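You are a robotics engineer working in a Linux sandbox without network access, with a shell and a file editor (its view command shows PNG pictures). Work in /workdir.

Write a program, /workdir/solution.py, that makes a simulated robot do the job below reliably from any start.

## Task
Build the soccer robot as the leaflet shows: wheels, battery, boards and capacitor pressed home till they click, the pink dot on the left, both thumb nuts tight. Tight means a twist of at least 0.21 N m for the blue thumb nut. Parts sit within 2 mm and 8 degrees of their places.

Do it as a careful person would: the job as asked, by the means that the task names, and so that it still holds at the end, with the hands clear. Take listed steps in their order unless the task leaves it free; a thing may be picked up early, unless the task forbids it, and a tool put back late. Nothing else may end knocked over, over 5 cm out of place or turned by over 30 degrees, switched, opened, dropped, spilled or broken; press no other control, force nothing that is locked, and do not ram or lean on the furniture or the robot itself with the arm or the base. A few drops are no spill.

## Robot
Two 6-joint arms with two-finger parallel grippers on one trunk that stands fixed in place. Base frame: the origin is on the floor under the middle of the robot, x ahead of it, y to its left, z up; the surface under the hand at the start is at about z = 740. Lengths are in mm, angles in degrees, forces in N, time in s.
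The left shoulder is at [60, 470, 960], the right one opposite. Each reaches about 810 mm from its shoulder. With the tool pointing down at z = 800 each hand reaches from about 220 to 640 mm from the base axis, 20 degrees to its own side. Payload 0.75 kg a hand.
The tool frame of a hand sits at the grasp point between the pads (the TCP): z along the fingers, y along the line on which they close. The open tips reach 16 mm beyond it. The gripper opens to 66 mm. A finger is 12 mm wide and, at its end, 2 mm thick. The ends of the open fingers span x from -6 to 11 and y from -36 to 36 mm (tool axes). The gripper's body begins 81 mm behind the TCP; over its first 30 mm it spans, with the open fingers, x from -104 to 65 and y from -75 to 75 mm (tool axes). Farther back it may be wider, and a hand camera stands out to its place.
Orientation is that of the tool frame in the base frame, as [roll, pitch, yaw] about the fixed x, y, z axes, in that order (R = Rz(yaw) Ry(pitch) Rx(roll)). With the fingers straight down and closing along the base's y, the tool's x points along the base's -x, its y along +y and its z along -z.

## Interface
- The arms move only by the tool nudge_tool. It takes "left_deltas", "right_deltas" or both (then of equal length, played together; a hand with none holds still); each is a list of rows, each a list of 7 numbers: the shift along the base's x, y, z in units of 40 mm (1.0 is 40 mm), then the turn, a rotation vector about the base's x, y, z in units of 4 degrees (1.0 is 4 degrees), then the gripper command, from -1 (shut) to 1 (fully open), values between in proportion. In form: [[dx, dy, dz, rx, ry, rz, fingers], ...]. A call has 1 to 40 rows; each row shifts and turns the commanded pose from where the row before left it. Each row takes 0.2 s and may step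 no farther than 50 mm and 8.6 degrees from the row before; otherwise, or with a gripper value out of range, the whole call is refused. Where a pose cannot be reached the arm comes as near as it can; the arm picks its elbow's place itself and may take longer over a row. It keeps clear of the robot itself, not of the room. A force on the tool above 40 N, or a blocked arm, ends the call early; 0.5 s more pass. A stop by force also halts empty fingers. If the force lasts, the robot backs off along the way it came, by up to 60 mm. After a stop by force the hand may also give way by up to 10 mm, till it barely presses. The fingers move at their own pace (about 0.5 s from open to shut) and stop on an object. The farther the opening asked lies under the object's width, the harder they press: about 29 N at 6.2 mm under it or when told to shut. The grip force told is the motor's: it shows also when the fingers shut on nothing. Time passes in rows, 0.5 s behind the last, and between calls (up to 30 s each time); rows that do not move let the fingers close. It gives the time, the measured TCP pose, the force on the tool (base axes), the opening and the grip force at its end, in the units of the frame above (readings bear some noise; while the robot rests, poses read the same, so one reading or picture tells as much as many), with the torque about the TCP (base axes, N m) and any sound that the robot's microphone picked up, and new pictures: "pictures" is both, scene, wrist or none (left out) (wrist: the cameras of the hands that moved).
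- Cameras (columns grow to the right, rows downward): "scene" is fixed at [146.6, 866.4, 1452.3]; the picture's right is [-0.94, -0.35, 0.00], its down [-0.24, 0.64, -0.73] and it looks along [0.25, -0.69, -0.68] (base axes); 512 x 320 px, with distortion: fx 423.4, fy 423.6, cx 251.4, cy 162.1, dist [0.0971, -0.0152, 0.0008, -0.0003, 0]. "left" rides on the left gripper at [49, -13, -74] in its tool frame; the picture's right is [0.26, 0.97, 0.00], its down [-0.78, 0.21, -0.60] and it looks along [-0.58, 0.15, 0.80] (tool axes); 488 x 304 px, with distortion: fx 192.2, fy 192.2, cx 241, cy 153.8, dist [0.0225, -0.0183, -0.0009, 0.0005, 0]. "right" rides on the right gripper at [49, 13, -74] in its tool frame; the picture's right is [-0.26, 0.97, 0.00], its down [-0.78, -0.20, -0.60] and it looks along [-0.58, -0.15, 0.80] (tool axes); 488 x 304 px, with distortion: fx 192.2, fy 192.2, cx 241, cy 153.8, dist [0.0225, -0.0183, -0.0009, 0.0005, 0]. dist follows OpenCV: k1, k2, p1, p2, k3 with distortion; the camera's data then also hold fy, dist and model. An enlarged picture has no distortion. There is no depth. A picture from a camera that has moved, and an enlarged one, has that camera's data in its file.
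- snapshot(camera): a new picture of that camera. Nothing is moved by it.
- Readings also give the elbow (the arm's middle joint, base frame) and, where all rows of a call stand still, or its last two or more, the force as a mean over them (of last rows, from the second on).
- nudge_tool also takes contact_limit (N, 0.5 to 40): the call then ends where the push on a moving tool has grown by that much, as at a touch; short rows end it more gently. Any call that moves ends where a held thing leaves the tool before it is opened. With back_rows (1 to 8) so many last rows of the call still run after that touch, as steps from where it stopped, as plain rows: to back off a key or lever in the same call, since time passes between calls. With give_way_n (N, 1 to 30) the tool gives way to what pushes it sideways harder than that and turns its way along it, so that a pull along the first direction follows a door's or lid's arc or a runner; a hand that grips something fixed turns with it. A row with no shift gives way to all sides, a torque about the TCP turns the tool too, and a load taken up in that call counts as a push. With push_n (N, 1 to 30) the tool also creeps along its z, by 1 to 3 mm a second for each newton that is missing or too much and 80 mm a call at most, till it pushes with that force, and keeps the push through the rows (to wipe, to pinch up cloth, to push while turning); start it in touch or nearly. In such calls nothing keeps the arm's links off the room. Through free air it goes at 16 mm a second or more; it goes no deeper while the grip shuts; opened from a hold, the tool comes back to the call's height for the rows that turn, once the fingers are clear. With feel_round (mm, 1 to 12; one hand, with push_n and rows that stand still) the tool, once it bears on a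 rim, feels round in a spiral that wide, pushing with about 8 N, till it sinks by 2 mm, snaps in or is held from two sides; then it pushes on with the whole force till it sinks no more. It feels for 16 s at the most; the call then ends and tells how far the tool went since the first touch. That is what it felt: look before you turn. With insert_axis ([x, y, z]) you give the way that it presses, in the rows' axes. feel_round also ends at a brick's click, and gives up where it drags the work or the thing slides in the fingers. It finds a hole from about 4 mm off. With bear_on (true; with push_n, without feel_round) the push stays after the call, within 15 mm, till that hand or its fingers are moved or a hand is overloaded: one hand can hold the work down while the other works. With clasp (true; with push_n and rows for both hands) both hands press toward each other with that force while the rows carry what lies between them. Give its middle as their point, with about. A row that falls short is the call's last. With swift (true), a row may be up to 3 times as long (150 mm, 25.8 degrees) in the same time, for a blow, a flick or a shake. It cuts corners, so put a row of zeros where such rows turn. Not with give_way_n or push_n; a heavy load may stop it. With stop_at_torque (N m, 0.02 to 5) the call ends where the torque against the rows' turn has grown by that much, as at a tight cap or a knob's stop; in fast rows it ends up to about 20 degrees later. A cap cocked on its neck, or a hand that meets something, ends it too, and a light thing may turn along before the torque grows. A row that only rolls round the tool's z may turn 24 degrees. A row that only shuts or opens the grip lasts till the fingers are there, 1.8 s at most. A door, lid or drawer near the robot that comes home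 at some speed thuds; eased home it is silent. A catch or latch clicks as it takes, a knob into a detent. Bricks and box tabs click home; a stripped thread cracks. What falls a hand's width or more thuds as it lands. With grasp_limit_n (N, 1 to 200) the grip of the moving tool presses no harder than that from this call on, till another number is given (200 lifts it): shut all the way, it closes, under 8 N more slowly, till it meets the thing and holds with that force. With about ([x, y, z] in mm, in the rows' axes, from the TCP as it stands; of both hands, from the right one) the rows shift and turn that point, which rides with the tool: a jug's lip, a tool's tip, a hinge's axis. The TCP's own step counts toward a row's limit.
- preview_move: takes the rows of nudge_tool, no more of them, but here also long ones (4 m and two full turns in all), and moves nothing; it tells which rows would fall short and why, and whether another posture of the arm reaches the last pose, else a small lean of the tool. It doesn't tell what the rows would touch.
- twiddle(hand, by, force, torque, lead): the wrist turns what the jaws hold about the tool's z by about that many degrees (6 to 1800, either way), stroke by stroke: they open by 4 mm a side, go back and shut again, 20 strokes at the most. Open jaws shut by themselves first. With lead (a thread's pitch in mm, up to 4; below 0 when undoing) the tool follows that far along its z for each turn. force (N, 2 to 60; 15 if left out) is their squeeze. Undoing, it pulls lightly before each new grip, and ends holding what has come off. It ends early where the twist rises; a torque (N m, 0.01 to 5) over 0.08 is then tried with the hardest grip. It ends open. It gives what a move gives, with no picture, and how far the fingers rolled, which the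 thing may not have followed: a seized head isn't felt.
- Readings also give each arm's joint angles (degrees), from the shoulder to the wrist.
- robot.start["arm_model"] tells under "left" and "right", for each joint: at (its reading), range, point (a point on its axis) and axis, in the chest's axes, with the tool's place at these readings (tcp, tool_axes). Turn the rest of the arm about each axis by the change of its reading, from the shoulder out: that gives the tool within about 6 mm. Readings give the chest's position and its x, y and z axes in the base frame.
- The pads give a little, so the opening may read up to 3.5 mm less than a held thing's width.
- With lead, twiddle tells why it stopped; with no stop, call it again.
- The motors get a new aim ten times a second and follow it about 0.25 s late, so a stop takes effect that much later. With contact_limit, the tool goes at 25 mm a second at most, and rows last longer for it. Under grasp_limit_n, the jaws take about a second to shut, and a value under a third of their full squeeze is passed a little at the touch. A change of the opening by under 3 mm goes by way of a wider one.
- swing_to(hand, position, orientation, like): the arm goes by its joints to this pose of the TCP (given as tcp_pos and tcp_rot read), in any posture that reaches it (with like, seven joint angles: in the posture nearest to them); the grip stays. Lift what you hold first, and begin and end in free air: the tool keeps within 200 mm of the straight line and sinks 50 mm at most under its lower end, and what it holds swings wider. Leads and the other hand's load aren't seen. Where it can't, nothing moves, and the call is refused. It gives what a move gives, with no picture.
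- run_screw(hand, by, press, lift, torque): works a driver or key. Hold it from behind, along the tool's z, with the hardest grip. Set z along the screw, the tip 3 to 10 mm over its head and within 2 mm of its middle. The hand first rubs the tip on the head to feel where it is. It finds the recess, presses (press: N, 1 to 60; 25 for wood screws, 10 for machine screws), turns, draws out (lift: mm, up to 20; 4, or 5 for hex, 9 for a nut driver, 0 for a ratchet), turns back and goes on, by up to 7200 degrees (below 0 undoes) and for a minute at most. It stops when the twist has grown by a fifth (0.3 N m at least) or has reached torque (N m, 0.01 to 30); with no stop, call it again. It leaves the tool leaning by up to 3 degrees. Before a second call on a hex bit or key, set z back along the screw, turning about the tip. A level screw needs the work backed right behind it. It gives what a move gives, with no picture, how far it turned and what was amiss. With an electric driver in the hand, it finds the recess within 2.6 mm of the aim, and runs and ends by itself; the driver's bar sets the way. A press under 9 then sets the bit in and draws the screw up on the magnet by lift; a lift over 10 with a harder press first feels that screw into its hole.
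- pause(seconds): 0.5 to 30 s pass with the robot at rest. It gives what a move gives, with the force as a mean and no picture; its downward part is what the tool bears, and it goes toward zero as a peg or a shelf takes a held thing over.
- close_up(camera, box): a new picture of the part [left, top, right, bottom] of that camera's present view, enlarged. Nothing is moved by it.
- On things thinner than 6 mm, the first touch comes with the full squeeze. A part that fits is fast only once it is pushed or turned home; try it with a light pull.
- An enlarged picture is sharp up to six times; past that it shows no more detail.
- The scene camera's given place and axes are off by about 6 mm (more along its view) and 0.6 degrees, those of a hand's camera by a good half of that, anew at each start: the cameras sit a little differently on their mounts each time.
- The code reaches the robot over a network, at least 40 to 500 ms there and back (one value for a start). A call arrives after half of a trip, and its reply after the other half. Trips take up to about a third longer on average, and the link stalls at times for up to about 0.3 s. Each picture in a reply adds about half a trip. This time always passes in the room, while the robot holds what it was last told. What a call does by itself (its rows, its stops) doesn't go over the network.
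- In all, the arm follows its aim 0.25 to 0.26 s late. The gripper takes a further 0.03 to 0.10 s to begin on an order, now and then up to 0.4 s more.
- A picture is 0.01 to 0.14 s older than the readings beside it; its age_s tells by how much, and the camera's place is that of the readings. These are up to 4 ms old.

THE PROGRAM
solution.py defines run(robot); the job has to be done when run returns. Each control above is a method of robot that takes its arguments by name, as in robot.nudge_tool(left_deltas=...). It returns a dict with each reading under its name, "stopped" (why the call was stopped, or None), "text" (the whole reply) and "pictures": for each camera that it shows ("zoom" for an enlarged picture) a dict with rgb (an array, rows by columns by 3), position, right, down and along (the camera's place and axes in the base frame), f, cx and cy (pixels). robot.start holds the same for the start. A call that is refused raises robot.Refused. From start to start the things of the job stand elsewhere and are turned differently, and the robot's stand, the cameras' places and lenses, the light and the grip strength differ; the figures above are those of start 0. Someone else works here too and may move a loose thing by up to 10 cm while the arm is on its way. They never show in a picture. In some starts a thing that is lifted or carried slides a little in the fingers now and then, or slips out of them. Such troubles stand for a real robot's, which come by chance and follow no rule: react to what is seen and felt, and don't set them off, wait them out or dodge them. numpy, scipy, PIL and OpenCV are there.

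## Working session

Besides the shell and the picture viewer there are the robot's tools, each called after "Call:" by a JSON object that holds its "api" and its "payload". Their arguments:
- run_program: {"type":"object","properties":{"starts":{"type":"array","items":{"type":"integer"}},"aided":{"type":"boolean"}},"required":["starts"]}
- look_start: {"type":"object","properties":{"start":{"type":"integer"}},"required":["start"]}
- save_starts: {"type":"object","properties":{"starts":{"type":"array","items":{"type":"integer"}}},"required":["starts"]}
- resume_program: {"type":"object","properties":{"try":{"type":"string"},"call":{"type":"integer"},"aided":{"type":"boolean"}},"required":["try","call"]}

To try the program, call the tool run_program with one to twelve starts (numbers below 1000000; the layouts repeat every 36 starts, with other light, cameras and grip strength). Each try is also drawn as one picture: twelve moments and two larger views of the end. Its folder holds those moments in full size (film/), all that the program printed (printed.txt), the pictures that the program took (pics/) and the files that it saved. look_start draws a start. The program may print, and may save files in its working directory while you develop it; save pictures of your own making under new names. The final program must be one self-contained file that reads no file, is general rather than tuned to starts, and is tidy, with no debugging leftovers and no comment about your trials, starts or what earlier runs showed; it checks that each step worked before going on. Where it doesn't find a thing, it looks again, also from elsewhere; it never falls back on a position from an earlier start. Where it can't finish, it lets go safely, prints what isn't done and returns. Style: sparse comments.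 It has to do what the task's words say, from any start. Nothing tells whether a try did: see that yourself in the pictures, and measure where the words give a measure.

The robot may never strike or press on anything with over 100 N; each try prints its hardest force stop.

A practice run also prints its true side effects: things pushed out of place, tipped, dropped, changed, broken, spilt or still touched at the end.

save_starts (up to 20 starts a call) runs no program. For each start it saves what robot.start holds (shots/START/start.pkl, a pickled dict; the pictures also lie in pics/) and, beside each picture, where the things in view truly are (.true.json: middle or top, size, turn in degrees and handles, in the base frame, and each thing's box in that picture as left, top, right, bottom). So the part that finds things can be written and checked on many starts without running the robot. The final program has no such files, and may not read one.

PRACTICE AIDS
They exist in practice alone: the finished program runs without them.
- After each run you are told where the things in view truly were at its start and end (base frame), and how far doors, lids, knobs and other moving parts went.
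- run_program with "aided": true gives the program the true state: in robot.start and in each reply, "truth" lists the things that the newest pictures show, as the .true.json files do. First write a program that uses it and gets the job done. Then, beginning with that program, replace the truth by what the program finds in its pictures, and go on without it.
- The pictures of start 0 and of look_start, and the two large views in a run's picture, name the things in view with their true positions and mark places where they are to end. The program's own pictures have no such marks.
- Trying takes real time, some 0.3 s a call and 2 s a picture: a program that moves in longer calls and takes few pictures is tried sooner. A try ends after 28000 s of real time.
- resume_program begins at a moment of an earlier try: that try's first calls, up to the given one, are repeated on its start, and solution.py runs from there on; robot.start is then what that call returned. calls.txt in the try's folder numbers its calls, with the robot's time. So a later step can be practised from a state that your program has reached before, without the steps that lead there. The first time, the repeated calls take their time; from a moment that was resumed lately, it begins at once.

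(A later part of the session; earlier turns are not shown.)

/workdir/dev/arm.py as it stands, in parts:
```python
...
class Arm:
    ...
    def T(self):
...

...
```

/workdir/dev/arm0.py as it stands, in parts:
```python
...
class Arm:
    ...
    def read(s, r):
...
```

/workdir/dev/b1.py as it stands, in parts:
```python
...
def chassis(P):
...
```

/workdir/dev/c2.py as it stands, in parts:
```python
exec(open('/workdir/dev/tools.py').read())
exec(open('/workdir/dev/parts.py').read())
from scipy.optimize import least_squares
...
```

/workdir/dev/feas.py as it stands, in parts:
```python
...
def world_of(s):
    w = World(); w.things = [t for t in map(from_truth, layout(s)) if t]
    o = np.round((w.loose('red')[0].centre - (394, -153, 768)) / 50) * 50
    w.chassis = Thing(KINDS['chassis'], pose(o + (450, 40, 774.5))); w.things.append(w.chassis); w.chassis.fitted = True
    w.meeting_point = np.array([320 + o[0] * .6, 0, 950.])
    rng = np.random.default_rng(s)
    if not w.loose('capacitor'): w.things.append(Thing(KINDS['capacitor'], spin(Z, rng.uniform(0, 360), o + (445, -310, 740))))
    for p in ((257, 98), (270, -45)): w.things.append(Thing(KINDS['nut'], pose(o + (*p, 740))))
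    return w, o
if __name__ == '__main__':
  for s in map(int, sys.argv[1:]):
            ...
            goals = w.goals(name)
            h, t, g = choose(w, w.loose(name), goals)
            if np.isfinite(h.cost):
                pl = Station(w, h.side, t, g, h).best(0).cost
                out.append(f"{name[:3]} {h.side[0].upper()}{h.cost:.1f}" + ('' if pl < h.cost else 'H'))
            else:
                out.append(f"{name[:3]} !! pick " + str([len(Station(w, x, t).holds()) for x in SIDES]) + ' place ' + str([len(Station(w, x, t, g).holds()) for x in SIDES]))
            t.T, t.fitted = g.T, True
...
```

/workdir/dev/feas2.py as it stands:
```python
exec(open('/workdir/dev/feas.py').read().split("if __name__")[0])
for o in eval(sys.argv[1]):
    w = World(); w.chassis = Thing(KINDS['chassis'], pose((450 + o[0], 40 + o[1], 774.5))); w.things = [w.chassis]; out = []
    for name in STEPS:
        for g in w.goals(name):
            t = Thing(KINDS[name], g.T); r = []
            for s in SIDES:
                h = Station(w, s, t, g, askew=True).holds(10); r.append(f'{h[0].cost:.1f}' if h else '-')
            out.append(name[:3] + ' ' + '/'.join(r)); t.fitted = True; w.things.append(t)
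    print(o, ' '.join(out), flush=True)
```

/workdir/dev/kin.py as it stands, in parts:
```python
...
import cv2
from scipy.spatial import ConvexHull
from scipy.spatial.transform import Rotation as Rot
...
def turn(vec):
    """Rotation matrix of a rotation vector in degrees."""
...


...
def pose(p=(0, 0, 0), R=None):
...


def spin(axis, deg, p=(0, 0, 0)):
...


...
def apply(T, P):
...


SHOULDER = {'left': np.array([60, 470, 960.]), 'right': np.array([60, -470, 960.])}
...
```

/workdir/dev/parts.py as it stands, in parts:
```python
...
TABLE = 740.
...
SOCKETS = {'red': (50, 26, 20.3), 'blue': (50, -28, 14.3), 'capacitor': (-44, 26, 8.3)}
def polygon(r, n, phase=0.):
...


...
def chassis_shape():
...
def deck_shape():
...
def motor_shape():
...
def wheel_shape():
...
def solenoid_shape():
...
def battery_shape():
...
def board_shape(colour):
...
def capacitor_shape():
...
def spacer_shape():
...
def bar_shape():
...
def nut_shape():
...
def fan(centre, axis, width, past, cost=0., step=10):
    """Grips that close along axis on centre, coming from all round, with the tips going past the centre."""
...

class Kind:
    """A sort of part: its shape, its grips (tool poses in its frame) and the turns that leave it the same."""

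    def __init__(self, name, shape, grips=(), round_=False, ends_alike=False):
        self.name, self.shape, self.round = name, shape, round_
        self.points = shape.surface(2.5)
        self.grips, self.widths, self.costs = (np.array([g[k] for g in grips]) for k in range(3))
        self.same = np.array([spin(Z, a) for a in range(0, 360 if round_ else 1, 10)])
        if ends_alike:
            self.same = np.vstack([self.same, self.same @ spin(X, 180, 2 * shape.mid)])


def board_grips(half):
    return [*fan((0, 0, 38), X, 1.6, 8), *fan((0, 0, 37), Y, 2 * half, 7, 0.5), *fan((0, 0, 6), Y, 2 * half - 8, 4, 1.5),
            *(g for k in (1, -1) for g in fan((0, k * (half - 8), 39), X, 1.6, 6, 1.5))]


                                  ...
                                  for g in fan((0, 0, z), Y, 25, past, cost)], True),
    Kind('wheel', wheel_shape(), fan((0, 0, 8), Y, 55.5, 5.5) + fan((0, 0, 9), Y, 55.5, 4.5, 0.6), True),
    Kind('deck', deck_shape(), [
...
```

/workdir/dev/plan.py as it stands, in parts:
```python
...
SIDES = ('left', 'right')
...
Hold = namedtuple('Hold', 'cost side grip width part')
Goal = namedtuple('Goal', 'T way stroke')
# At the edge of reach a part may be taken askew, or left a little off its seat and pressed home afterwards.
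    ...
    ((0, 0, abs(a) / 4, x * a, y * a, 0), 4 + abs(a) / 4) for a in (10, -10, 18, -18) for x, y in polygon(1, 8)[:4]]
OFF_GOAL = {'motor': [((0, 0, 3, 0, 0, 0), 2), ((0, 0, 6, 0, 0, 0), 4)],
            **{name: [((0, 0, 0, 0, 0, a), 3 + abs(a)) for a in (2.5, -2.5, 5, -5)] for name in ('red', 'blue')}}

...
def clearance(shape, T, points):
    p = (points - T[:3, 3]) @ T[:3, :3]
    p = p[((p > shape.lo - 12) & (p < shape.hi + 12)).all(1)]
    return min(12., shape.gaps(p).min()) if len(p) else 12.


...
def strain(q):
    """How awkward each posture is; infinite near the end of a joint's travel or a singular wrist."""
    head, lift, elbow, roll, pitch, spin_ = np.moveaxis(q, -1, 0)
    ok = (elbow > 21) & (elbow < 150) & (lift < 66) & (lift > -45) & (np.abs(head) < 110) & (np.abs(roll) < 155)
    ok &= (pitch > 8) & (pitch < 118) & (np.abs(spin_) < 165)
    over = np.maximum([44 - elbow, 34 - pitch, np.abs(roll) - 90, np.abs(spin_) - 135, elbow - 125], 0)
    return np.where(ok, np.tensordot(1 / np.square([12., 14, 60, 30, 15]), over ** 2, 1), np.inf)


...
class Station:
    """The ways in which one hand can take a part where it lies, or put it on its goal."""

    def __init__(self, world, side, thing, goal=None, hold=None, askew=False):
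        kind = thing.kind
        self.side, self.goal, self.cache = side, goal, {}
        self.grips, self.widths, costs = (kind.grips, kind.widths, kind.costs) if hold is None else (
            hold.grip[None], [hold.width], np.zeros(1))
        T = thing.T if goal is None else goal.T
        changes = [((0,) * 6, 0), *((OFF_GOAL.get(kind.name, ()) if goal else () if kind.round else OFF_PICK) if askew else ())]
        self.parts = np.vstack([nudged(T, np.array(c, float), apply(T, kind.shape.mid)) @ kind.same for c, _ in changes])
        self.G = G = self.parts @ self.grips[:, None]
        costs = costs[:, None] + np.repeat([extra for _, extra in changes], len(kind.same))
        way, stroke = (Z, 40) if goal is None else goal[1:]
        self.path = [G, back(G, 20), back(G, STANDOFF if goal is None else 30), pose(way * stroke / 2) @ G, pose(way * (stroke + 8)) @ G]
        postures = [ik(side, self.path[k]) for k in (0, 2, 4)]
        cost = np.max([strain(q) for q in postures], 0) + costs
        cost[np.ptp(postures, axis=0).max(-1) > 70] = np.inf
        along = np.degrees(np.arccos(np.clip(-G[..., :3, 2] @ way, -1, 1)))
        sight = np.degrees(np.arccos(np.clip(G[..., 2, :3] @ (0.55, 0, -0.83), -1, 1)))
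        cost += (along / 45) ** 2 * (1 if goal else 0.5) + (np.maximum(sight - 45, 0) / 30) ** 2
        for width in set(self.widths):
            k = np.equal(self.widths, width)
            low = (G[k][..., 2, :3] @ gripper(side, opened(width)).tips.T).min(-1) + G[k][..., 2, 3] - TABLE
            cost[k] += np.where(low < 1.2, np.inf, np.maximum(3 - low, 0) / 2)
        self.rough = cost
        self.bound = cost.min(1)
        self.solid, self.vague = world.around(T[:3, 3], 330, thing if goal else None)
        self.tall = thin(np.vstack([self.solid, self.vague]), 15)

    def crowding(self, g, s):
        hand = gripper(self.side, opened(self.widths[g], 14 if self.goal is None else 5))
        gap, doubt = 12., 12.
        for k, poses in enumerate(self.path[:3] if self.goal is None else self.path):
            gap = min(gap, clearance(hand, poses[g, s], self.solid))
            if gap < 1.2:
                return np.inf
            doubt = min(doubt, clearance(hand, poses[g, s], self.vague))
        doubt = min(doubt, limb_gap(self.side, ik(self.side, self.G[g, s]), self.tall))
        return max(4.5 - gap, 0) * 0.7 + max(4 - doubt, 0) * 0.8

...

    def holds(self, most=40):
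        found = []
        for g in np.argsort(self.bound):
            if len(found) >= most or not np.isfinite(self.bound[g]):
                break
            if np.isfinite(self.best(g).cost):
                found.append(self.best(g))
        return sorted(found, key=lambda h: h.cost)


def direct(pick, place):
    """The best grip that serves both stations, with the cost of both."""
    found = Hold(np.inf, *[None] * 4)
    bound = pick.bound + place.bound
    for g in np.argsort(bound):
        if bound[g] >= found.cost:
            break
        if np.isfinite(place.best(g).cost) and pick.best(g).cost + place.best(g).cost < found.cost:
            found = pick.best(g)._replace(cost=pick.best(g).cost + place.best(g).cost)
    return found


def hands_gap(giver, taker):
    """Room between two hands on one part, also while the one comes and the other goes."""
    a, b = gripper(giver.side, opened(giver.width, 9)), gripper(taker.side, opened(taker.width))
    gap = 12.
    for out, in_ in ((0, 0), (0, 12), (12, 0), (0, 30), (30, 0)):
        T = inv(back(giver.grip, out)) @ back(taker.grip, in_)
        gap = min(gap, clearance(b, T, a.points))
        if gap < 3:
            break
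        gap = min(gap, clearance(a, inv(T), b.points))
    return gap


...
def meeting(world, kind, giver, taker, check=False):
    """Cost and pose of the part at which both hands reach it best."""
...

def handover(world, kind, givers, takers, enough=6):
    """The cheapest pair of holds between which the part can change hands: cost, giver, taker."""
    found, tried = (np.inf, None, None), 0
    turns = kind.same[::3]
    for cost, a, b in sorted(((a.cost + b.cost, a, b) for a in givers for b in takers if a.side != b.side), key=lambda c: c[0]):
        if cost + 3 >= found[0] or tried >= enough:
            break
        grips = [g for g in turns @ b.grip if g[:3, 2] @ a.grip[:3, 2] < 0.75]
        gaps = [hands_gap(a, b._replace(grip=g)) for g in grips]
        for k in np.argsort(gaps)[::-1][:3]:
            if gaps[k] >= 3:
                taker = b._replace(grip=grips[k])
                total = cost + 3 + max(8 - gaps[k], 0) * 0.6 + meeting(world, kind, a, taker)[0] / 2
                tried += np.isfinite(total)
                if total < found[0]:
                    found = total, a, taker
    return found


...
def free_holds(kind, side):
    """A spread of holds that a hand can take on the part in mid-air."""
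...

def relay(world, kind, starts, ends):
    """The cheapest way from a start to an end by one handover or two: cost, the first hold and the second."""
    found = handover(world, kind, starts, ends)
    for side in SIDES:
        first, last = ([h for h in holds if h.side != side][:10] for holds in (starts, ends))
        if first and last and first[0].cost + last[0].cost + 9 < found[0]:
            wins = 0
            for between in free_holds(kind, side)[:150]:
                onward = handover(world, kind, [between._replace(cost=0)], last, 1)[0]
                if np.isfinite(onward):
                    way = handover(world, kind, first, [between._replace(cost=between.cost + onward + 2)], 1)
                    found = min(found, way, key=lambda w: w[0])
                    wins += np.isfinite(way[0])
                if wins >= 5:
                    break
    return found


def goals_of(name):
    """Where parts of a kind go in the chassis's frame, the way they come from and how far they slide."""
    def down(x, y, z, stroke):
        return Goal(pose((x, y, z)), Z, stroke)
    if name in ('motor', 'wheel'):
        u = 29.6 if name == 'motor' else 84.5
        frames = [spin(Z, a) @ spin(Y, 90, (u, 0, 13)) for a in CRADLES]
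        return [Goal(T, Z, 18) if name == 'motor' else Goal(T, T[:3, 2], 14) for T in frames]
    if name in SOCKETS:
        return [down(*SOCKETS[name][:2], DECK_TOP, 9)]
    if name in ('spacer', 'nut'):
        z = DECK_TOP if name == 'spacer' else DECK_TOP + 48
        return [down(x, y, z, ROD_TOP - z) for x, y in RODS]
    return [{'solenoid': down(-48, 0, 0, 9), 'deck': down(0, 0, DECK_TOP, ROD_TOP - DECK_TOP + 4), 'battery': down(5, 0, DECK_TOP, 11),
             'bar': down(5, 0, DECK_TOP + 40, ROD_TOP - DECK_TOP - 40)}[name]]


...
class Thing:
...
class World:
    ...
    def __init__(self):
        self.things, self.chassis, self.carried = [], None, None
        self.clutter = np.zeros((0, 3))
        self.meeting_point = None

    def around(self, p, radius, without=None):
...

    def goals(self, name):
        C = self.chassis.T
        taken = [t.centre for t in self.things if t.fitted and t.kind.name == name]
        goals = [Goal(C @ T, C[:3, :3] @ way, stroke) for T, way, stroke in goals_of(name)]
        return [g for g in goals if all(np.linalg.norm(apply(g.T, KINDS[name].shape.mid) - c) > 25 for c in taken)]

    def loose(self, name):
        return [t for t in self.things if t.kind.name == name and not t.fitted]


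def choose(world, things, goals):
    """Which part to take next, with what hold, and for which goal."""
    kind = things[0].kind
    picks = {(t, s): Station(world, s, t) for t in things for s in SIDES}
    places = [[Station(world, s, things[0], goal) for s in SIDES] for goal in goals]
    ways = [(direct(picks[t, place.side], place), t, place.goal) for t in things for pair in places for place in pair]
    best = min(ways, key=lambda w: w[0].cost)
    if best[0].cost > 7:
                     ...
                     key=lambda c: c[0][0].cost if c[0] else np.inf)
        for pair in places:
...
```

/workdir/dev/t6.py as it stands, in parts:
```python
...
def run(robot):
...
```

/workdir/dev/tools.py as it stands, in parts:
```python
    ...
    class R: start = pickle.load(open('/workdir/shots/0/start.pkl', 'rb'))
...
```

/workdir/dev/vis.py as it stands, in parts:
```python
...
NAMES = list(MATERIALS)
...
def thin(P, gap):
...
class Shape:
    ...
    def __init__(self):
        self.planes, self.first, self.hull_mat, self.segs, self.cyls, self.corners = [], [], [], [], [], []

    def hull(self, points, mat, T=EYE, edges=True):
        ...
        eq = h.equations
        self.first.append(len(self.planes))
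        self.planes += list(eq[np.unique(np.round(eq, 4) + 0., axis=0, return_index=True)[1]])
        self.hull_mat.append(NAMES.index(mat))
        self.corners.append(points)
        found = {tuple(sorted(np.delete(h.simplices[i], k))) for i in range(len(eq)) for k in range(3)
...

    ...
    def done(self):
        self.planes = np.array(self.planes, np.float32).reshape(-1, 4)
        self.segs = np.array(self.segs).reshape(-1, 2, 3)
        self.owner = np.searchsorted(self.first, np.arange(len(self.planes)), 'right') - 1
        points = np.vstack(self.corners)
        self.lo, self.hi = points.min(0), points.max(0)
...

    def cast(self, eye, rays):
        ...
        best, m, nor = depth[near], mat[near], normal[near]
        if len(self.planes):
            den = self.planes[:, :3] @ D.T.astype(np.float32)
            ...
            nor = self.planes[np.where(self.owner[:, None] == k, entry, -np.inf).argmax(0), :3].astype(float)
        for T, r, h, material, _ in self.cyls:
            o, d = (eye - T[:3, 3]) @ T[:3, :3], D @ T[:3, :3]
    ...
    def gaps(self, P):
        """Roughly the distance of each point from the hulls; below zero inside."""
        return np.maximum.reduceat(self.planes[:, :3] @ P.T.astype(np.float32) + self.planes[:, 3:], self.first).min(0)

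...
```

```bash
cd /workdir; ./py - <<'E'
s = open('/workdir/dev/plan.py').read()
s = s.replace("(lift < 66)", "(lift < 68.6)")
s = s.replace("elbow - 125], 0)", "elbow - 125, lift - 60], 0)").replace("[12., 14, 60, 30, 15]", "[13., 14, 60, 30, 15, 6]")
s = s.replace("""{'motor': [((0, 0, 3, 0, 0, 0), 2), ((0, 0, 6, 0, 0, 0), 4)],""", """{'motor': [((0, 0, up, 0, 0, 0), 1 + up / 2) for up in (3, 6, 9, 12)],""").replace("(2.5, -2.5, 5, -5)", "(2, -2, 4, -4, 6, -6)")
open('/workdir/dev/plan.py','w').write(s)
s = open('/workdir/dev/parts.py').read()
s = s.replace("+ fan((0, 0, 9), Y, 55.5, 4.5, 0.6), True)", "+ fan((0, 0, 9), Y, 55.5, 4, 0.6) + fan((19, 0, 8), Z, 16, 8, 2.5), True)")
s = s.replace("fan((0, k * (half - 8), 39), X, 1.6, 6, 1.5)", "fan((0, k * (half - 7), 42), X, 1.6, 5, 1.5, 5)")
s = s.replace("range(0, 360 if round_ else 1, 10)", "range(0, 360 if round_ else 1, 6 if name in ('motor', 'wheel') else 10)")
open('/workdir/dev/parts.py','w').write(s)
E
./py dev/feas2.py "[(100,50),(100,0)]" & ./py dev/feas2.py "[(50,-50),(100,-50)]"; wait;  timeout 550 ./py dev/feas.py 6 & timeout 550 ./py dev/feas.py 5 8; wait
```

```text
(100, 50) sol 0.0/- mot 6.2/- mot 3.1/- mot 1.5/- mot 1.6/3.5 whe 2.2/- whe -/7.5 whe 0.9/- whe 1.9/1.1 dec 0.2/5.1 bat 0.3/- cap 0.0/2.0 blu 2.8/- red 0.8/- spa 0.0/- spa 0.6/0.9 bar 0.4/6.4 nut 0.0/- nut 1.2/1.6
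(50, -50) sol 0.6/0.1 mot 6.1/4.0 mot 7.8/4.6 mot 1.9/3.6 mot 4.7/1.6 whe 1.9/- whe -/1.9 whe 1.1/3.0 whe 4.3/1.1 dec 0.4/0.3 bat 0.8/0.8 cap 0.1/0.2 blu 4.0/0.8 red 0.9/1.7 spa 0.2/1.5 spa 1.1/0.0 bar 0.6/0.4 nut 0.5/1.4 nut 1.8/0.1
(100, 0) sol 0.5/3.2 mot 7.6/- mot 7.7/- mot 1.9/11.6 mot 4.6/2.6 whe 2.5/- whe -/3.9 whe 1.0/8.4 whe 2.8/1.1 dec 0.6/1.8 bat 1.5/- cap 0.1/1.0 blu 12.8/14.8 red 2.4/- spa 0.2/5.3 spa 1.0/0.5 bar 0.8/3.0 nut 0.6/3.1 nut 1.4/1.3
(100, -50) sol 0.9/0.7 mot 13.8/9.9 mot -/8.5 mot 2.8/6.7 mot 8.2/2.0 whe 2.9/- whe -/2.8 whe 1.1/4.4 whe 5.3/1.1 dec 1.3/0.8 bat -/- cap 0.4/0.4 blu -/4.7 red 9.8/- spa 0.4/3.9 spa 1.6/0.3 bar 2.2/1.7 nut 1.1/1.9 nut 2.0/0.8
5 [100.  50.] sol !! pick [0, 0] place [13, 0] mot L7.3 mot L9.4 mot L11.3 mot R15.4H whe L3.7 whe L9.3 whe L12.4H whe !! pick [30, 0] place [0, 2] dec R5.9H bat !! pick [0, 30] place [7, 0] cap R5.0 blu !! pick [0, 40] place [18, 0] red R9.1H spa L0.1 spa L0.8 bar L5.5 nut L0.1 nut L1.4 128s
6 [100.   0.] sol L0.8 mot L7.3 mot L13.6H mot !! pick [40, 0] place [0, 0] mot !! pick [40, 0] place [0, 0] whe L3.7 whe L10.0H whe L10.6H whe L12.0H dec R6.7H bat !! pick [0, 0] place [2, 0] cap R5.1 blu !! pick [0, 40] place [0, 0] red R9.5H spa R0.7 spa R4.0H bar R6.2 nut L0.7 nut R1.5 147s
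8 [   0. -150.] sol !! pick [38, 0] place [0, 14] mot L4.6H mot L6.9H mot L5.5H mot R11.5H whe L3.8 whe R4.6 whe R6.9 whe L7.1 dec R1.4 bat R0.0H cap R0.0H blu R0.4 red R0.3 spa R0.0H spa L0.7 bar R0.4 nut R0.0H nut R0.1 127s
```

```bash
cd /workdir; cat > dev/x.py <<'E'
exec(open('/workdir/dev/feas.py').read().split("if __name__")[0])
def case(s, name, k=0):
    w, o = world_of(s)
    for n in STEPS[:STEPS.index(name)]:
        for g, t in zip(w.goals(n), w.loose(n)): t.T, t.fitted = g.T, True
    t = w.loose(name)[0]; g = w.goals(name)[k]
    A = sorted((h for x in SIDES for h in Station(w, x, t, askew=True).holds()), key=lambda h: h.cost)
    B = sorted((h for x in SIDES for h in Station(w, x, t, g, askew=True).holds()), key=lambda h: h.cost)
    t0 = time.time()
    gaps = np.array([[max(hands_gap(a, b._replace(grip=S @ b.grip)) for S in t.kind.same[::5]) for b in B] for a in A])
    print(s, name, gaps.shape, (gaps > 3).sum(), gaps.max().round(1), time.time() - t0)
    for i, j in np.argwhere(gaps > 3)[:5]: print('   ', meeting(w, t.kind, A[i], B[j])[0])
    F = free_holds(t.kind, 'right' if A[0].side == 'left' else 'left'); print('  free', len(F), [(sum(hands_gap(a, f) > 3 for f in F[::3])) for a in A[:6]])
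case(8, 'solenoid'); case(5, 'battery'); case(5, 'blue'); case(5, 'wheel', 1)
E
./py dev/x.py
```

```text
8 solenoid (40, 14) 0 -2.6 0.07600021362304688
  free 370 [np.int64(15), np.int64(11), np.int64(11), np.int64(11), np.int64(29), np.int64(22)]
5 battery (40, 7) 1 6.6 0.03803443908691406
    0.07707195474807448
  free 720 [np.int64(39), np.int64(39), np.int64(34), np.int64(39), np.int64(39), np.int64(32)]
5 blue (40, 28) 0 2.8 0.13207507133483887
  free 504 [np.int64(23), np.int64(23), np.int64(22), np.int64(23), np.int64(23), np.int64(15)]
5 wheel (30, 2) 0 2.7 0.06345319747924805
  free 216 [np.int64(11), np.int64(12), np.int64(2), np.int64(12), np.int64(11), np.int64(12)]
```

```bash
cd /workdir; ./py - <<'E'
s = open('/workdir/dev/parts.py').read()
a = s.index("def board_grips"); 
s = s[:a] + '''def fans(axis, width, *spots, step=10):
    return [g for *centre, past, cost in spots for g in fan(centre, axis, width, past, cost, step)]


def board_grips(half):
    return (fans(X, 1.6, (0, 0, 38, 8, 0), (0, 0, 43, 4.5, 1)) + fans(X, 1.6, *((0, k * (half - 7), 42, 5, 1.5) for k in (1, -1)), step=5) +
            fans(Y, 2 * half, (0, 0, 37, 7, 0.5), (0, 0, 43, 5, 1), (0, 0, 19, 5, 1.2)) + fans(Y, 2 * half - 8, (0, 0, 6, 4, 1.5)))


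KINDS = {k.name: k for k in (
    Kind('chassis', chassis_shape()),
    Kind('solenoid', solenoid_shape(), fans(Y, 26, (0, 0, 14, 8, 0), (0, 0, 18, 5, .8), (13, 0, 14, 6, 1.2), (-12, 0, 14, 6, 1.2), (0, 0, 7, 5, 1)) +
         fans(Z, 24, (0, 0, 12, 6, 1), (12, 0, 12, 5, 1.4)) + fans(X, 52.3, (-6.15, 0, 13, 6, 1.5))),
    Kind('motor', motor_shape(), fans(Y, 25, (0, 0, 25.5, 7, 0), (0, 0, 25.5, 3.5, 1.5), (0, 0, 20, 7, .6), (0, 0, 31, 7, .6),
                                      (0, 0, 31, 3.5, 2), (0, 0, 7, 6, 1.2), (0, 0, 44, 6, 1.2)), 60),
    Kind('wheel', wheel_shape(), fans(Y, 55.5, (0, 0, 8, 5.5, 0), (0, 0, 9, 4, .6)) + fans(Z, 16, (19, 0, 8, 8, 2.5), (21, 0, 8, 5, 3)), 60),
    Kind('deck', deck_shape(), fans(X, 38, (5, 25, 6.5, 4, 0), (5, -25, 6.5, 4, 0)) + fans(X, 24, (-42, -24, 10, 6, 1)) +
         fans(Y, 24.4, (-42, -24, 10, 6, 1)) + [g for x, y, half in SOCKETS.values() for g in fans(Y, 2 * half + 5.2, (x, y, 5.5, 3, 2))] +
         fans(Z, 4, *((x, y, -2, 6, 2) for x, y in polygon(68, 12, 15)), step=30)),
    Kind('battery', battery_shape(), fans(X, 32, *((0, y, 16, 8 - abs(y) / 14, min(abs(y) / 12, 1.2)) for y in (0, 8, -8, 28, -28))) +
         fans(Z, 26, *((0, y, 13, 8, 1) for y in (0, 24, -24)))),
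    Kind('capacitor', capacitor_shape(), [g for a in range(0, 180, 15) for g in fans(turn(Z * a) @ Y, 22, (0, 0, 36, 7, 0), (0, 0, 20, 6, .7), step=15)]),
    Kind('blue', board_shape('blue'), board_grips(18)),
    Kind('red', board_shape('red'), board_grips(24)),
    Kind('spacer', spacer_shape(), fans(Y, 18, (0, 0, 32, 7, 0), (0, 0, 20, 7, 0), (0, 0, 8, 7, 0)), 36, True),
    Kind('bar', bar_shape(), fans(X, 44, *((0, y, 4, 6, abs(y) / 25) for y in (0, 25, -25, 48, -48))) + fans(Z, 8, *((0, y, 4, 8, 2) for y in (50, -50)), step=30)),
    Kind('nut', nut_shape(), fans(Y, 28, (0, 0, 10.5, 5, 0)), 36))}
'''
s = s.replace("grips=(), round_=False, ends_alike=False", "grips=(), turns=1, ends_alike=False").replace("self.round = name, shape, round_", "self.round = name, shape, turns > 1")
s = s.replace("range(0, 360 if round_ else 1, 6 if name in ('motor', 'wheel') else 10)", "np.arange(turns) * 360 / turns")
open('/workdir/dev/parts.py','w').write(s)
s = open('/workdir/dev/plan.py').read()
s = s.replace("def holds(self, most=40)", "def holds(self, most=120)").replace("turns = kind.same[::3]", "turns = kind.same[::max(1, len(kind.same) // 20)]")
s = s.replace("[:10] for holds in (starts, ends))", "[:25] for holds in (starts, ends))").replace("free_holds(kind, side)[:150]", "free_holds(kind, side)[:400]")
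a = s.index("def choose(")
s = s[:a] + '''def by_cost(stations):
    return sorted((h for s in stations for h in s.holds()), key=lambda h: h.cost)


def choose(world, things, goals):
    """Which part to take next: the hold (with the cost of the whole way), the part and its goal."""
    best = Hold(np.inf, *[None] * 4), None, None
    for askew in (False, True):
        picks = {t: [Station(world, s, t, None, None, askew) for s in SIDES] for t in things}
        places = [[Station(world, s, things[0], goal, None, askew) for s in SIDES] for goal in goals]
        best = min(best, *((direct(a, b), t, b.goal) for t in things for pair in places for a, b in zip(picks[t], pair)), key=lambda w: w[0].cost)
        if best[0].cost > 8:
            thing = min(things, key=lambda t: min(p.bound.min() for p in picks[t]))
            for thing in things if askew else [thing]:
                starts = by_cost(picks[thing])
                for pair in places:
                    cost, first, _ = relay(world, thing.kind, starts, by_cost(pair), best[0].cost)
                    if cost < best[0].cost:
                        best = first._replace(cost=cost), thing, pair[0].goal
                if np.isfinite(best[0].cost):
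                    break
        if best[0].cost < 14:
            break
    return best
'''
s = s.replace('''def handover(world, kind, givers, takers, enough=6):
    """The cheapest pair of holds between which the part can change hands: cost, giver, taker."""
    found, tried = (np.inf, None, None), 0''', '''def handover(world, kind, givers, takers, limit=np.inf, enough=6):
    """The cheapest pair of holds between which the part can change hands: cost, giver, taker."""
    found, tried = (np.inf, None, None), 0''').replace("if cost + 3 >= found[0] or tried >= enough", "if cost + 4 >= min(found[0], limit) or tried >= enough").replace("total = cost + 3 +", "total = cost + 4 +")
s = s.replace("def relay(world, kind, starts, ends):", "def relay(world, kind, starts, ends, limit=np.inf):").replace("found = handover(world, kind, starts, ends)", "found = handover(world, kind, starts, ends, limit)")
s = s.replace("+ 9 < found[0]", "+ 11 < min(found[0], limit)").replace("last, 1)[0]", "last, enough=1)[0]").replace("onward + 2)], 1)", "onward + 2)], enough=1)")
open('/workdir/dev/plan.py','w').write(s)
s = open('/workdir/dev/feas.py').read()
s = s.replace("pl = Station(w, h.side, t, g, h).best(0).cost", "pl = Station(w, h.side, t, g, h, True).best(0).cost").replace("pl < h.cost", "pl <= h.cost + .5").replace("Station(w, x, t).holds", "Station(w, x, t, askew=True).holds").replace("Station(w, x, t, g).holds", "Station(w, x, t, g, askew=True).holds")
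open('/workdir/dev/feas.py','w').write(s)
E
timeout 570 ./py dev/feas.py 6 1 2 3 & timeout 570 ./py dev/feas.py 5 8 15 17; wait
```

```text
Traceback (most recent call last):
  File "/workdir/dev/feas.py", line 23, in <module>
    out.append(f"{name[:3]} !! pick " + str([len(Station(w, x, t, askew=True).holds()) for x in SIDES]) + ' place ' + str([len(Station(w, x, t, g, askew=True).holds()) for x in SIDES]))
                                                 ~~~~~~~^^^^^^^^^^^^^^^^^^^^^
  File "/workdir/dev/plan.py", line 82, in __init__
    kind = thing.kind
           ^^^^^^^^^^
AttributeError: 'NoneType' object has no attribute 'kind'
Traceback (most recent call last):
  File "/workdir/dev/feas.py", line 23, in <module>
    out.append(f"{name[:3]} !! pick " + str([len(Station(w, x, t, askew=True).holds()) for x in SIDES]) + ' place ' + str([len(Station(w, x, t, g, askew=True).holds()) for x in SIDES]))
                                                 ~~~~~~~^^^^^^^^^^^^^^^^^^^^^
  File "/workdir/dev/plan.py", line 82, in __init__
    kind = thing.kind
           ^^^^^^^^^^
AttributeError: 'NoneType' object has no attribute 'kind'
```

```bash
cd /workdir; sed -i 's/^            else:$/            else:\n                t, g = w.loose(name)[0], goals[0]/' dev/feas.py; timeout 570 ./py dev/feas.py 6 1 2 3 & timeout 570 ./py dev/feas.py 5 8 15 17; wait
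```

```text
5 [100.  50.] sol L26.4H mot L7.3 mot L9.4 mot L11.3 mot R16.2H whe L3.7 whe L9.3 whe L14.4H whe !! pick [30, 0] place [0, 2] dec R6.9H bat R13.0H cap R4.5 blu R10.0H red R9.9H spa L0.1 spa L0.8 bar L5.5 nut L0.1 nut L1.4 102s
6 [100.   0.] sol L0.8 mot L7.3 mot L10.5H mot L12.6 mot L22.8H whe L3.7 whe L11.0H whe L11.6H whe L14.0H dec R7.7H bat !! pick [0, 48] place [2, 0] cap R5.1 blu R19.0H red R10.5H spa R0.7 spa R5.0H bar R6.2 nut L0.7 nut R1.5 168s
8 [   0. -150.] sol !! pick [120, 0] place [0, 35] mot L7.2 mot R7.2 mot L5.6H mot R13.7H whe L3.8 whe R4.6 whe R6.9 whe L7.1 dec R1.4 bat R0.0 cap R0.0 blu R0.4 red R0.3 spa R0.0 spa L0.7 bar R0.4 nut R0.0 nut R0.1 82s
1 [50.  0.] sol L12.4H mot L8.4 mot L8.9H mot L9.4 mot L17.8H whe L4.1 whe L5.7 whe L8.4H whe L9.5H dec R7.6H bat R6.4 cap R0.8 blu R2.1 red R9.9H spa L0.1 spa R0.3 bar R1.3 nut L0.1 nut R0.7 210s
15 [ 50. -50.] sol L15.8H mot L5.6H mot L6.7H mot L8.3H mot L14.7H whe L4.0 whe L7.1 whe L8.3H whe L8.6H dec R7.9H bat R0.9 cap R6.3H red R2.6 spa R0.1 spa L0.7 bar R0.8 nut R0.1 nut L0.7 257s
2 [   0. -100.] sol L2.4 mot R6.2 mot R7.0 mot L5.6H mot L7.3H whe L4.0 whe L5.4 whe R5.9 whe L8.3H dec R1.8 bat R0.0 cap R0.0 blu R0.5 red R0.6 spa R0.0 spa !! pick [0, 0] place [120, 96] bar R0.4 nut R0.0 nut R0.4 177s
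```

```bash
cd /workdir; cat > dev/x.py <<'E'
exec(open('/workdir/dev/feas.py').read().split("if __name__")[0])
def case(s, name, k=0):
    w, o = world_of(s)
    for n in STEPS[:STEPS.index(name)]:
        for g, t in zip(w.goals(n), w.loose(n)): t.T, t.fitted = g.T, True
    t = w.loose(name)[0]; g = w.goals(name)[k]
    A = by_cost([Station(w, x, t, askew=True) for x in SIDES]); B = by_cost([Station(w, x, t, g, askew=True) for x in SIDES])
    for b in B[:3]:
        res = sorted(((hands_gap(a, b._replace(grip=S @ b.grip)), i, j) for i, a in enumerate(A) for j, S in enumerate(t.kind.same)), reverse=True)
        print(name, b.side, b.width, b.grip[:3, 2], b.grip[:3, 3], [(float(round(r[0], 1)), float(round(meeting(w, t.kind, A[r[1]], b._replace(grip=t.kind.same[r[2]] @ b.grip))[0], 1))) for r in res[:8]])
case(5, 'wheel', 1); case(8, 'solenoid'); case(6, 'battery')
import cProfile, pstats
w, o = world_of(1)
cProfile.run("choose(w, w.loose('motor'), w.goals('motor')[1:2]); choose(w, w.loose('motor'), w.goals('motor'))", '/tmp/p'); pstats.Stats('/tmp/p').sort_stats('cumtime').print_stats(14)
E
./py dev/x.py | cut -c1-220
```

```text
wheel right 55.5 [-0.98  0.   -0.17] [11.94  0.    8.06] [(3.200000047683716, 0.1), (3.200000047683716, 0.1), (2.9000000953674316, 0.2), (2.9000000953674316, 0.2), (2.9000000953674316, 0.2), (2.9000000953674316, 0.2), (2
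wheel right 55.5 [ 0.98  0.   -0.17] [-11.94   0.     8.06] [(3.200000047683716, 0.1), (3.200000047683716, 0.1), (2.9000000953674316, 0.2), (2.9000000953674316, 0.2), (2.9000000953674316, 0.2), (2.9000000953674316, 0.2),
solenoid right 26.0 [ 0.  0. -1.] [ 3.   0.  21.6] [(-5.5, 0.0), (-6.599999904632568, 0.0), (-11.0, 0.0), (-11.800000190734863, 0.1), (-12.0, inf), (-12.699999809265137, 0.0), (-13.0, inf), (-13.100000381469727, inf)]
solenoid right 26.0 [ 0.17  0.   -0.98] [-4.27  0.   20.96] [(0.20000000298023224, 0.0), (-5.099999904632568, 0.0), (-5.400000095367432, 0.0), (-6.5, 0.0), (-7.800000190734863, 0.0), (-7.800000190734863, 0.1), (-7.800000
solenoid right 26.0 [ 0.17  0.   -0.98] [ 1.63  0.   22.01] [(-1.7999999523162842, 0.0), (-2.4000000953674316, 0.1), (-3.700000047683716, 0.1), (-4.300000190734863, 0.1), (-4.5, 0.1), (-5.599999904632568, 0.0), (-9.69999
battery left 32 [ 0.   -0.5  -0.87] [ 0.    6.4  21.08] [(-11.5, inf), (-11.800000190734863, 0.0), (-12.600000381469727, inf), (-13.0, inf), (-13.600000381469727, inf), (-13.800000190734863, inf), (-14.699999809265137, 0
battery left 32 [ 0.   -0.5  -0.87] [ 0.   14.68 21.58] [(-8.0, 0.0), (-10.100000381469727, inf), (-11.0, 0.1), (-11.5, inf), (-11.5, 0.0), (-12.800000190734863, 0.1), (-13.600000381469727, inf), (-13.800000190734863, in
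Wed Dec 23 21:51:23 2026    /tmp/p

         1627400 function calls (1627370 primitive calls) in 109.462 seconds

   Ordered by: cumulative time
   List reduced from 200 to 14 due to restriction <14>

   ncalls  tottime  percall  cumtime  percall filename:lineno(function)
        1    0.000    0.000  109.462  109.462 {built-in method builtins.exec}
        1    0.012    0.012  109.462  109.462 <string>:1(<module>)
        2    0.002    0.001  109.449   54.724 /workdir/dev/plan.py:288(choose)
     4201    0.441    0.000  101.556    0.024 /workdir/dev/plan.py:119(best)
    44469   25.669    0.001  101.040    0.002 /workdir/dev/plan.py:39(clearance)
    26452    0.659    0.000  100.867    0.004 /workdir/dev/plan.py:108(crowding)
1369/1351    0.008    0.000   93.300    0.069 {built-in method builtins.sorted}
        9    0.000    0.000   93.288   10.365 /workdir/dev/plan.py:284(by_cost)
      533    0.000    0.000   93.287    0.175 /workdir/dev/plan.py:285(<genexpr>)
       18    0.071    0.004   93.287    5.183 /workdir/dev/plan.py:129(holds)
    41183    7.743    0.000   62.927    0.002 /workdir/dev/vis.py:114(gaps)
    41183   53.277    0.001   53.277    0.001 {method 'reduceat' of 'numpy.ufunc' objects}
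   133265   14.019    0.000   14.019    0.000 {method 'reduce' of 'numpy.ufunc' objects}
    44469    0.188    0.000   11.966    0.000 {method 'all' of 'numpy.ndarray' objects}
```

```bash
cd /workdir; ./py - <<'E'
s = open('/workdir/dev/vis.py').read()
s = s.replace("""        self.planes, self.first, self.hull_mat, self.segs, self.cyls, self.corners = [], [], [], [], [], []""", """        self.hulls, self.segs, self.cyls, self.corners = [], [], [], []""")
s = s.replace("""        self.first.append(len(self.planes))
        self.planes += list(eq[np.unique(np.round(eq, 4) + 0., axis=0, return_index=True)[1]])
        self.hull_mat.append(NAMES.index(mat))
""", """        planes = eq[np.unique(np.round(eq, 4) + 0., axis=0, return_index=True)[1]]
        self.hulls.append((np.resize(planes, (max(8, len(planes)), 4)), NAMES.index(mat)))
""")
s = s.replace("""        self.planes = np.array(self.planes, np.float32).reshape(-1, 4)
""", """        self.groups = [(np.array([p for p, _ in self.hulls if len(p) == n], np.float32), np.array([m for p, m in self.hulls if len(p) == n]))
                       for n in {len(p) for p, _ in self.hulls}]
""").replace("""        self.owner = np.searchsorted(self.first, np.arange(len(self.planes)), 'right') - 1
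""", "")
a, b = s.index("        if len(self.planes):"), s.index("        for T, r, h, material, _ in self.cyls:")
s = s[:a] + """        for planes, materials in self.groups:
            den = (planes.reshape(-1, 4)[:, :3] @ D.T.astype(np.float32)).reshape(*planes.shape[:2], -1)
            den[np.abs(den) < 1e-7] = 1e-7
            t = -(planes[..., :3] @ eye + planes[..., 3]).astype(np.float32)[..., None] / den
            entry = np.where(den < 0, t, -np.inf)
            t_in = entry.max(1)
            t_in[(t_in > np.where(den > 0, t, np.inf).min(1)) | (t_in < 0)] = np.inf
            hit = np.flatnonzero(t_in.min(0) < best)
            k = t_in[:, hit].argmin(0)
            best[hit], m[hit], nor[hit] = t_in[k, hit], materials[k], planes[k, entry[k, :, hit].argmax(1), :3]
""" + s[b:]
s = s.replace("""        return np.maximum.reduceat(self.planes[:, :3] @ P.T.astype(np.float32) + self.planes[:, 3:], self.first).min(0)""",
"""        P = np.vstack([P.T, np.ones(len(P))]).astype(np.float32)
        return np.min([(planes.reshape(-1, 4) @ P).reshape(*planes.shape[:2], -1).max(1).min(0) for planes, _ in self.groups], 0)""")
open('/workdir/dev/vis.py','w').write(s)

s = open('/workdir/dev/plan.py').read()
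s = s.replace("""    p = (points - T[:3, 3]) @ T[:3, :3]
    p = p[((p > shape.lo - 12) & (p < shape.hi + 12)).all(1)]
    return min(12., shape.gaps(p).min()) if len(p) else 12.""", """    p = T[:3, :3].T @ points.T - (T[:3, 3] @ T[:3, :3] + shape.mid)[:, None]
    p = p[:, (np.abs(p) < (shape.hi - shape.mid + 12)[:, None]).all(0)]
    return min(12., shape.gaps(p.T + shape.mid).min()) if p.size else 12.""")
s = s.replace("""        self.solid, self.vague = world.around(T[:3, 3], 330, thing if goal else None)
        self.tall = thin(np.vstack([self.solid, self.vague]), 15)
""", """        self.room = lambda: world.near(thing, T, goal is None)
""")
s = s.replace("""        gap, doubt = 12., 12.
""", """        if callable(self.room):
            self.room = self.room()
        solid, vague, tall = self.room
        gap, doubt = 12., 12.
""").replace("poses[g, s], self.solid", "poses[g, s], solid").replace("poses[g, s], self.vague", "poses[g, s], vague").replace("self.G[g, s]), self.tall", "self.G[g, s]), tall")
s = s.replace("""    def goals(self, name):""", """    def near(self, thing, T, counted):
        \"\"\"Points on the parts round a part at T (with its own, if counted), on clutter, and on all that is tall.\"\"\"
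        p, size = apply(T, thing.kind.shape.mid), thing.kind.shape.radius
        solid, vague = self.around(p, 260 + size, thing)
        close = np.linalg.norm(solid - p, axis=1) < size + 22
        solid = np.vstack([solid[close], thin(solid[~close], 6), *[apply(T, thing.kind.points)] * counted])
        tall = np.vstack(self.around(p, 500, thing))
        return solid, vague, thin(tall[tall[:, 2] > TABLE + 50], 15)

    def goals(self, name):""")
s = s.replace("if gap < 3:\n            break", "if gap < 2.5:\n            break").replace("if gaps[k] >= 3:", "if gaps[k] >= 2.5:").replace("cost + 4 >= min", "cost + 5 >= min").replace("total = cost + 4 +", "total = cost + 5 +")
s = s.replace("hold=None, askew=False):", "hold=None, askew=False, stride=1):").replace("@ kind.same for c, _ in changes])", "@ kind.same[::stride] for c, _ in changes])").replace("for _, extra in changes], len(kind.same))", "for _, extra in changes], len(kind.same[::stride]))")
a, b = s.index("def relay("), s.index("def goals_of(")
s = s[:a] + '''def two_handovers(world, kind, starts, ends):
    found = np.inf, None, None
    for side in SIDES:
        first, last = ([h for h in holds if h.side != side][:25] for holds in (starts, ends))
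        wins = 0
        for between in free_holds(kind, side)[:400] if first and last else ():
            onward = handover(world, kind, [between._replace(cost=0)], last, enough=1)[0]
            if np.isfinite(onward):
                way = handover(world, kind, first, [between._replace(cost=between.cost + onward + 2)], enough=1)
                found = min(found, way, key=lambda w: w[0])
                wins += np.isfinite(way[0])
            if wins >= 5:
                break
    return found


''' + s[b:]
a = s.index("def by_cost(")
s = s[:a] + '''def by_cost(stations):
    return sorted((h for s in stations for h in s.holds()), key=lambda h: h.cost)


class InHand:
    """Stands in for a station where the part is held already."""

    def __init__(self, hold):
        self.hold, self.side, self.bound = hold._replace(cost=0.), hold.side, np.zeros(1)

    def best(self, g):
        return self.hold

    def holds(self):
        return [self.hold]


def by_table(world, thing, source, places, hold, limit):
    """The best way that sets the part down and takes it up anew."""
    best, kind = NO_WAY, thing.kind
    stride = 1 + len(kind.same) // 25
    for side in SIDES:
        ends = [p for p in places if p.side == side and p.holds(1)]
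        floor = source.bound.min() + min([p.holds(1)[0].cost for p in ends], default=np.inf)
        for spot in world.free_spots(thing, {side, source.side}) if floor + 4 < limit else ():
            for rest, extra in kind.parkings:
                for yaw in range(0, 1 if kind.round and rest[2, 2] > 0.9 else 360, 20):
                    if floor + extra >= min(limit, best.cost):
                        break
                    parked = Thing(kind, spin(Z, yaw, spot) @ rest)
                    goal = Goal(parked.T, Z, 10, False)
                    again = Station(world, side, parked, stride=stride, away=thing)
                    onward = min((direct(again, p, min(limit, best.cost) - extra) for p in ends), key=lambda h: h.cost).cost + extra
                    if np.isfinite(onward):
                        first = direct(source, Station(world, source.side, thing, goal, hold, stride=stride), min(limit, best.cost) - onward)
                        if first.cost + onward < best.cost:
                            best = Way(first.cost + onward, thing, first, goal, None)
    return best


def choose(world, things, goals, hold=None, parking=True):
    """The best next move for one of these parts, or for the one in the hand."""
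    best, kind = NO_WAY, things[0].kind
    for askew in (False, True):
        sources = {t: [InHand(hold)] if hold else [Station(world, s, t, askew=askew) for s in SIDES] for t in things}
        places = [Station(world, s, things[0], goal, None, askew) for goal in goals for s in SIDES]
        for t in things:
            for source in sources[t]:
                for place in [Station(world, hold.side, t, goal, hold, askew) for goal in goals] if hold else places:
                    first = direct(source, place, best.cost) if place.side == source.side else NO_HOLD
                    if first.cost < best.cost:
                        best = Way(first.cost, t, first, place.goal, None)
        for t in sorted(things, key=lambda t: min(s.bound.min() for s in sources[t])):
            for source in sources[t] if parking and best.cost > 8 else ():
                best = min(best, by_table(world, t, source, places, hold, best.cost), key=lambda w: w.cost)
            if best.cost > 8:
                starts, ends = by_cost(sources[t]), by_cost(places)
                cost, giver, taker = handover(world, kind, starts, ends, best.cost)
                if askew and min(cost, best.cost) > 25:
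                    cost, giver, taker = min((cost, giver, taker), two_handovers(world, kind, starts, ends), key=lambda w: w[0])
                if cost < best.cost:
                    best = Way(cost, t, giver, None, taker)
            if np.isfinite(best.cost):
                break
        if best.cost < 15:
            break
    return best
'''
s = s.replace("""Goal = namedtuple('Goal', 'T way stroke')""", """Goal = namedtuple('Goal', 'T way stroke final', defaults=[True])
Way = namedtuple('Way', 'cost thing hold goal taker')
NO_HOLD, NO_WAY = Hold(np.inf, *[None] * 4), Way(np.inf, *[None] * 4)""")
s = s.replace("way, stroke = (Z, 40) if goal is None else goal[1:]", "way, stroke = (Z, 40) if goal is None else goal[1:3]")
s = s.replace('''def direct(pick, place):
    """The best grip that serves both stations, with the cost of both."""
    found = Hold(np.inf, *[None] * 4)''', '''def direct(pick, place, limit=np.inf):
    """The best grip that serves both stations, with the cost of both."""
    found = NO_HOLD''').replace("if bound[g] >= found.cost:", "if bound[g] >= min(found.cost, limit):")
s = s.replace("askew=False, stride=1):", "askew=False, stride=1, away=None):").replace("world.near(thing, T, goal is None)", "world.near(away or thing, T, goal is None)")
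s = s.replace("for T, way, stroke in goals_of(name)]", "for T, way, stroke, _ in goals_of(name)]")
s = s.replace("""    def loose(self, name):""", """    def free_spots(self, thing, sides):
        \"\"\"Up to two places on the table with room for the part, within easy reach of these arms.\"\"\"
        points = thin(np.vstack(self.around(self.chassis.centre, 900, thing)), 6)
        room = cKDTree(points[:, :2]).query(self.bare)[0] - thing.kind.shape.radius
        far = np.max([np.linalg.norm(self.bare - SHOULDER[s][:2], axis=1) for s in sides], 0)
        cost = np.maximum(50 - room, 0) * 2.5 + np.maximum(np.abs(far - 400), 50) + np.where((room < 12) | (far > 660), np.inf, 0)
        spots = []
        while len(spots) < 2 and np.isfinite(cost.min()):
            spots.append(np.r_[self.bare[cost.argmin()], TABLE])
            cost[np.linalg.norm(self.bare - spots[-1][:2], axis=1) < 70] = np.inf
        return spots

    def loose(self, name):""")
s = s.replace("self.clutter = np.zeros((0, 3))", "self.clutter, self.bare = np.zeros((0, 3)), np.zeros((0, 2))")
open('/workdir/dev/plan.py','w').write(s)
s = open('/workdir/dev/kin.py').read()
s = s.replace("import ConvexHull", "import ConvexHull, cKDTree")
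open('/workdir/dev/kin.py','w').write(s)
s = open('/workdir/dev/parts.py').read()
s = s.replace("""        if ends_alike:
""", """        self.rests = [resting(shape, turn(v)) for v in RESTS.get(name, [(0, 0, 0)])]
        self.parkings = [(self.rests[k], cost) for k, cost in PARKINGS.get(name, [(0, 4)])]
        if ends_alike:
""")
s = s.replace("class Kind:", '''def resting(shape, R):
    """The pose, turned by R, in which the shape lies on z = 0 with its middle over the origin."""
    low = (np.vstack(shape.corners) @ R[2]).min()
    return pose((*-(R @ shape.mid)[:2], -low), R)


UP, OVER, SIDE = (0, 0, 0), (180, 0, 0), (0, 90, 0)
RESTS = {'solenoid': [UP, OVER], 'motor': [UP, SIDE], 'wheel': [UP, OVER], 'battery': [UP, OVER, SIDE, (0, -90, 0)], 'spacer': [UP, SIDE],
         'capacitor': [UP, SIDE], 'red': [UP, (0, 93, 0), (0, -93, 0)], 'blue': [UP, (0, 93, 0), (0, -93, 0)], 'nut': [UP, OVER], 'bar': [UP, OVER]}
PARKINGS = {'motor': [(0, 4), (1, 6)], 'spacer': [(0, 4), (1, 8)], 'capacitor': [(0, 9)], 'red': [], 'blue': [], 'deck': [(0, 7)]}


class Kind:''')
open('/workdir/dev/parts.py','w').write(s)
s = open('/workdir/dev/feas.py').read()
a = s.index("            h, t, g = choose"); 
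s = s[:a] + '''            way = choose(w, w.loose(name), goals); t = way.thing; txt = name[:3]
            if not np.isfinite(way.cost):
                out.append(txt + '!!!!!!'); t = w.loose(name)[0]; t.T, t.fitted = goals[0].T, True; continue
            txt += f' {way.hold.side[0].upper()}{way.cost:.0f}'
            for hop in range(6):
                if way.taker:
                    txt += 'H'; w.carried = t; way = choose(w, [t], goals, way.taker)
                elif way.goal and not way.goal.final:
                    txt += 'T' if way.goal.T[2, 2] > .9 else 't'; t.T = way.goal.T; way = choose(w, [t], goals)
                else: break
            out.append(txt + ('' if way.goal and way.goal.final else '??????')); t.T, t.fitted = (way.goal or goals[0]).T, True
    print(s, o[:2], ' '.join(out), f'{time.time() - t0:.0f}s', flush=True)
'''
s = s.replace("    rng = np", "    w.bare = np.mgrid[270 + o[0]:640 + o[0]:15, -450:520:15].reshape(2, -1).T\n    rng = np")
open('/workdir/dev/feas.py','w').write(s)
E
timeout 570 ./py dev/feas.py 6 1 2 3 & timeout 570 ./py dev/feas.py 5 8 15 17; wait
```

```text
5 [100.  50.] sol L11T mot L6 mot L9 mot L11 mot L13t whe L4 whe L8 whe L17H whe L16HH dec R8H bat R6T cap R4 blu R11H red R11H spa L0 spa L1 bar L6 nut L0 nut L1 27s
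6 [100.   0.] sol L1 mot L6 mot L11T mot L13 mot L17t whe L4 whe L10T whe L14H whe L16HH dec R8 bat R15T cap R5 blu R20H red R11H spa L1 spa R1 bar R6 nut L1 nut R1 40s
8 [   0. -150.] sol L4T mot L7 mot R7 mot L7H mot R11t whe L4 whe R5 whe R7 whe L7 dec R1 bat R0 cap R0 blu R0 red R0 spa R0 spa L1 bar R0 nut R0 nut R0 19s
1 [50.  0.] sol L5T mot L7 mot R7 mot L9 mot L13t whe L4 whe L6 whe L9T whe L13H dec R9H bat R6 cap R1 blu R2 red R11H spa L0 spa R0 bar R1 nut L0 nut R1 23s
15 [ 50. -50.] sol L6T mot L7 mot L7H mot L9H mot L14T whe L4 whe L7 whe L9H whe L10H dec R9H bat R1 cap R7H red R3 spa R0 spa L1 bar R1 nut R0 nut L1 40s
2 [   0. -100.] sol L2 mot R6 mot R7 mot L7H mot L8H whe L4 whe L5 whe R6 whe L9H dec R2 bat R0 cap R0 blu R1 red R1 spa R0 spa!!!!!! bar R0 nut R0 nut R0 32s
17 [  50. -100.] sol R10 mot R7 mot L7 mot R8 mot L10H whe L4 whe L10T whe L11T dec R2 bat R0 cap R0 blu R1 red R1 spa R0 spa L1 bar R0 nut R0 nut R1 18s
3 [50.  0.] sol L0 mot L7 mot L10 mot L11H mot L19t whe L4 whe L6 whe L9T whe L13H dec R10H bat R4T cap R1 blu R2 red R11H spa L0 spa L1 bar R1 nut L0 nut R1 37s
```

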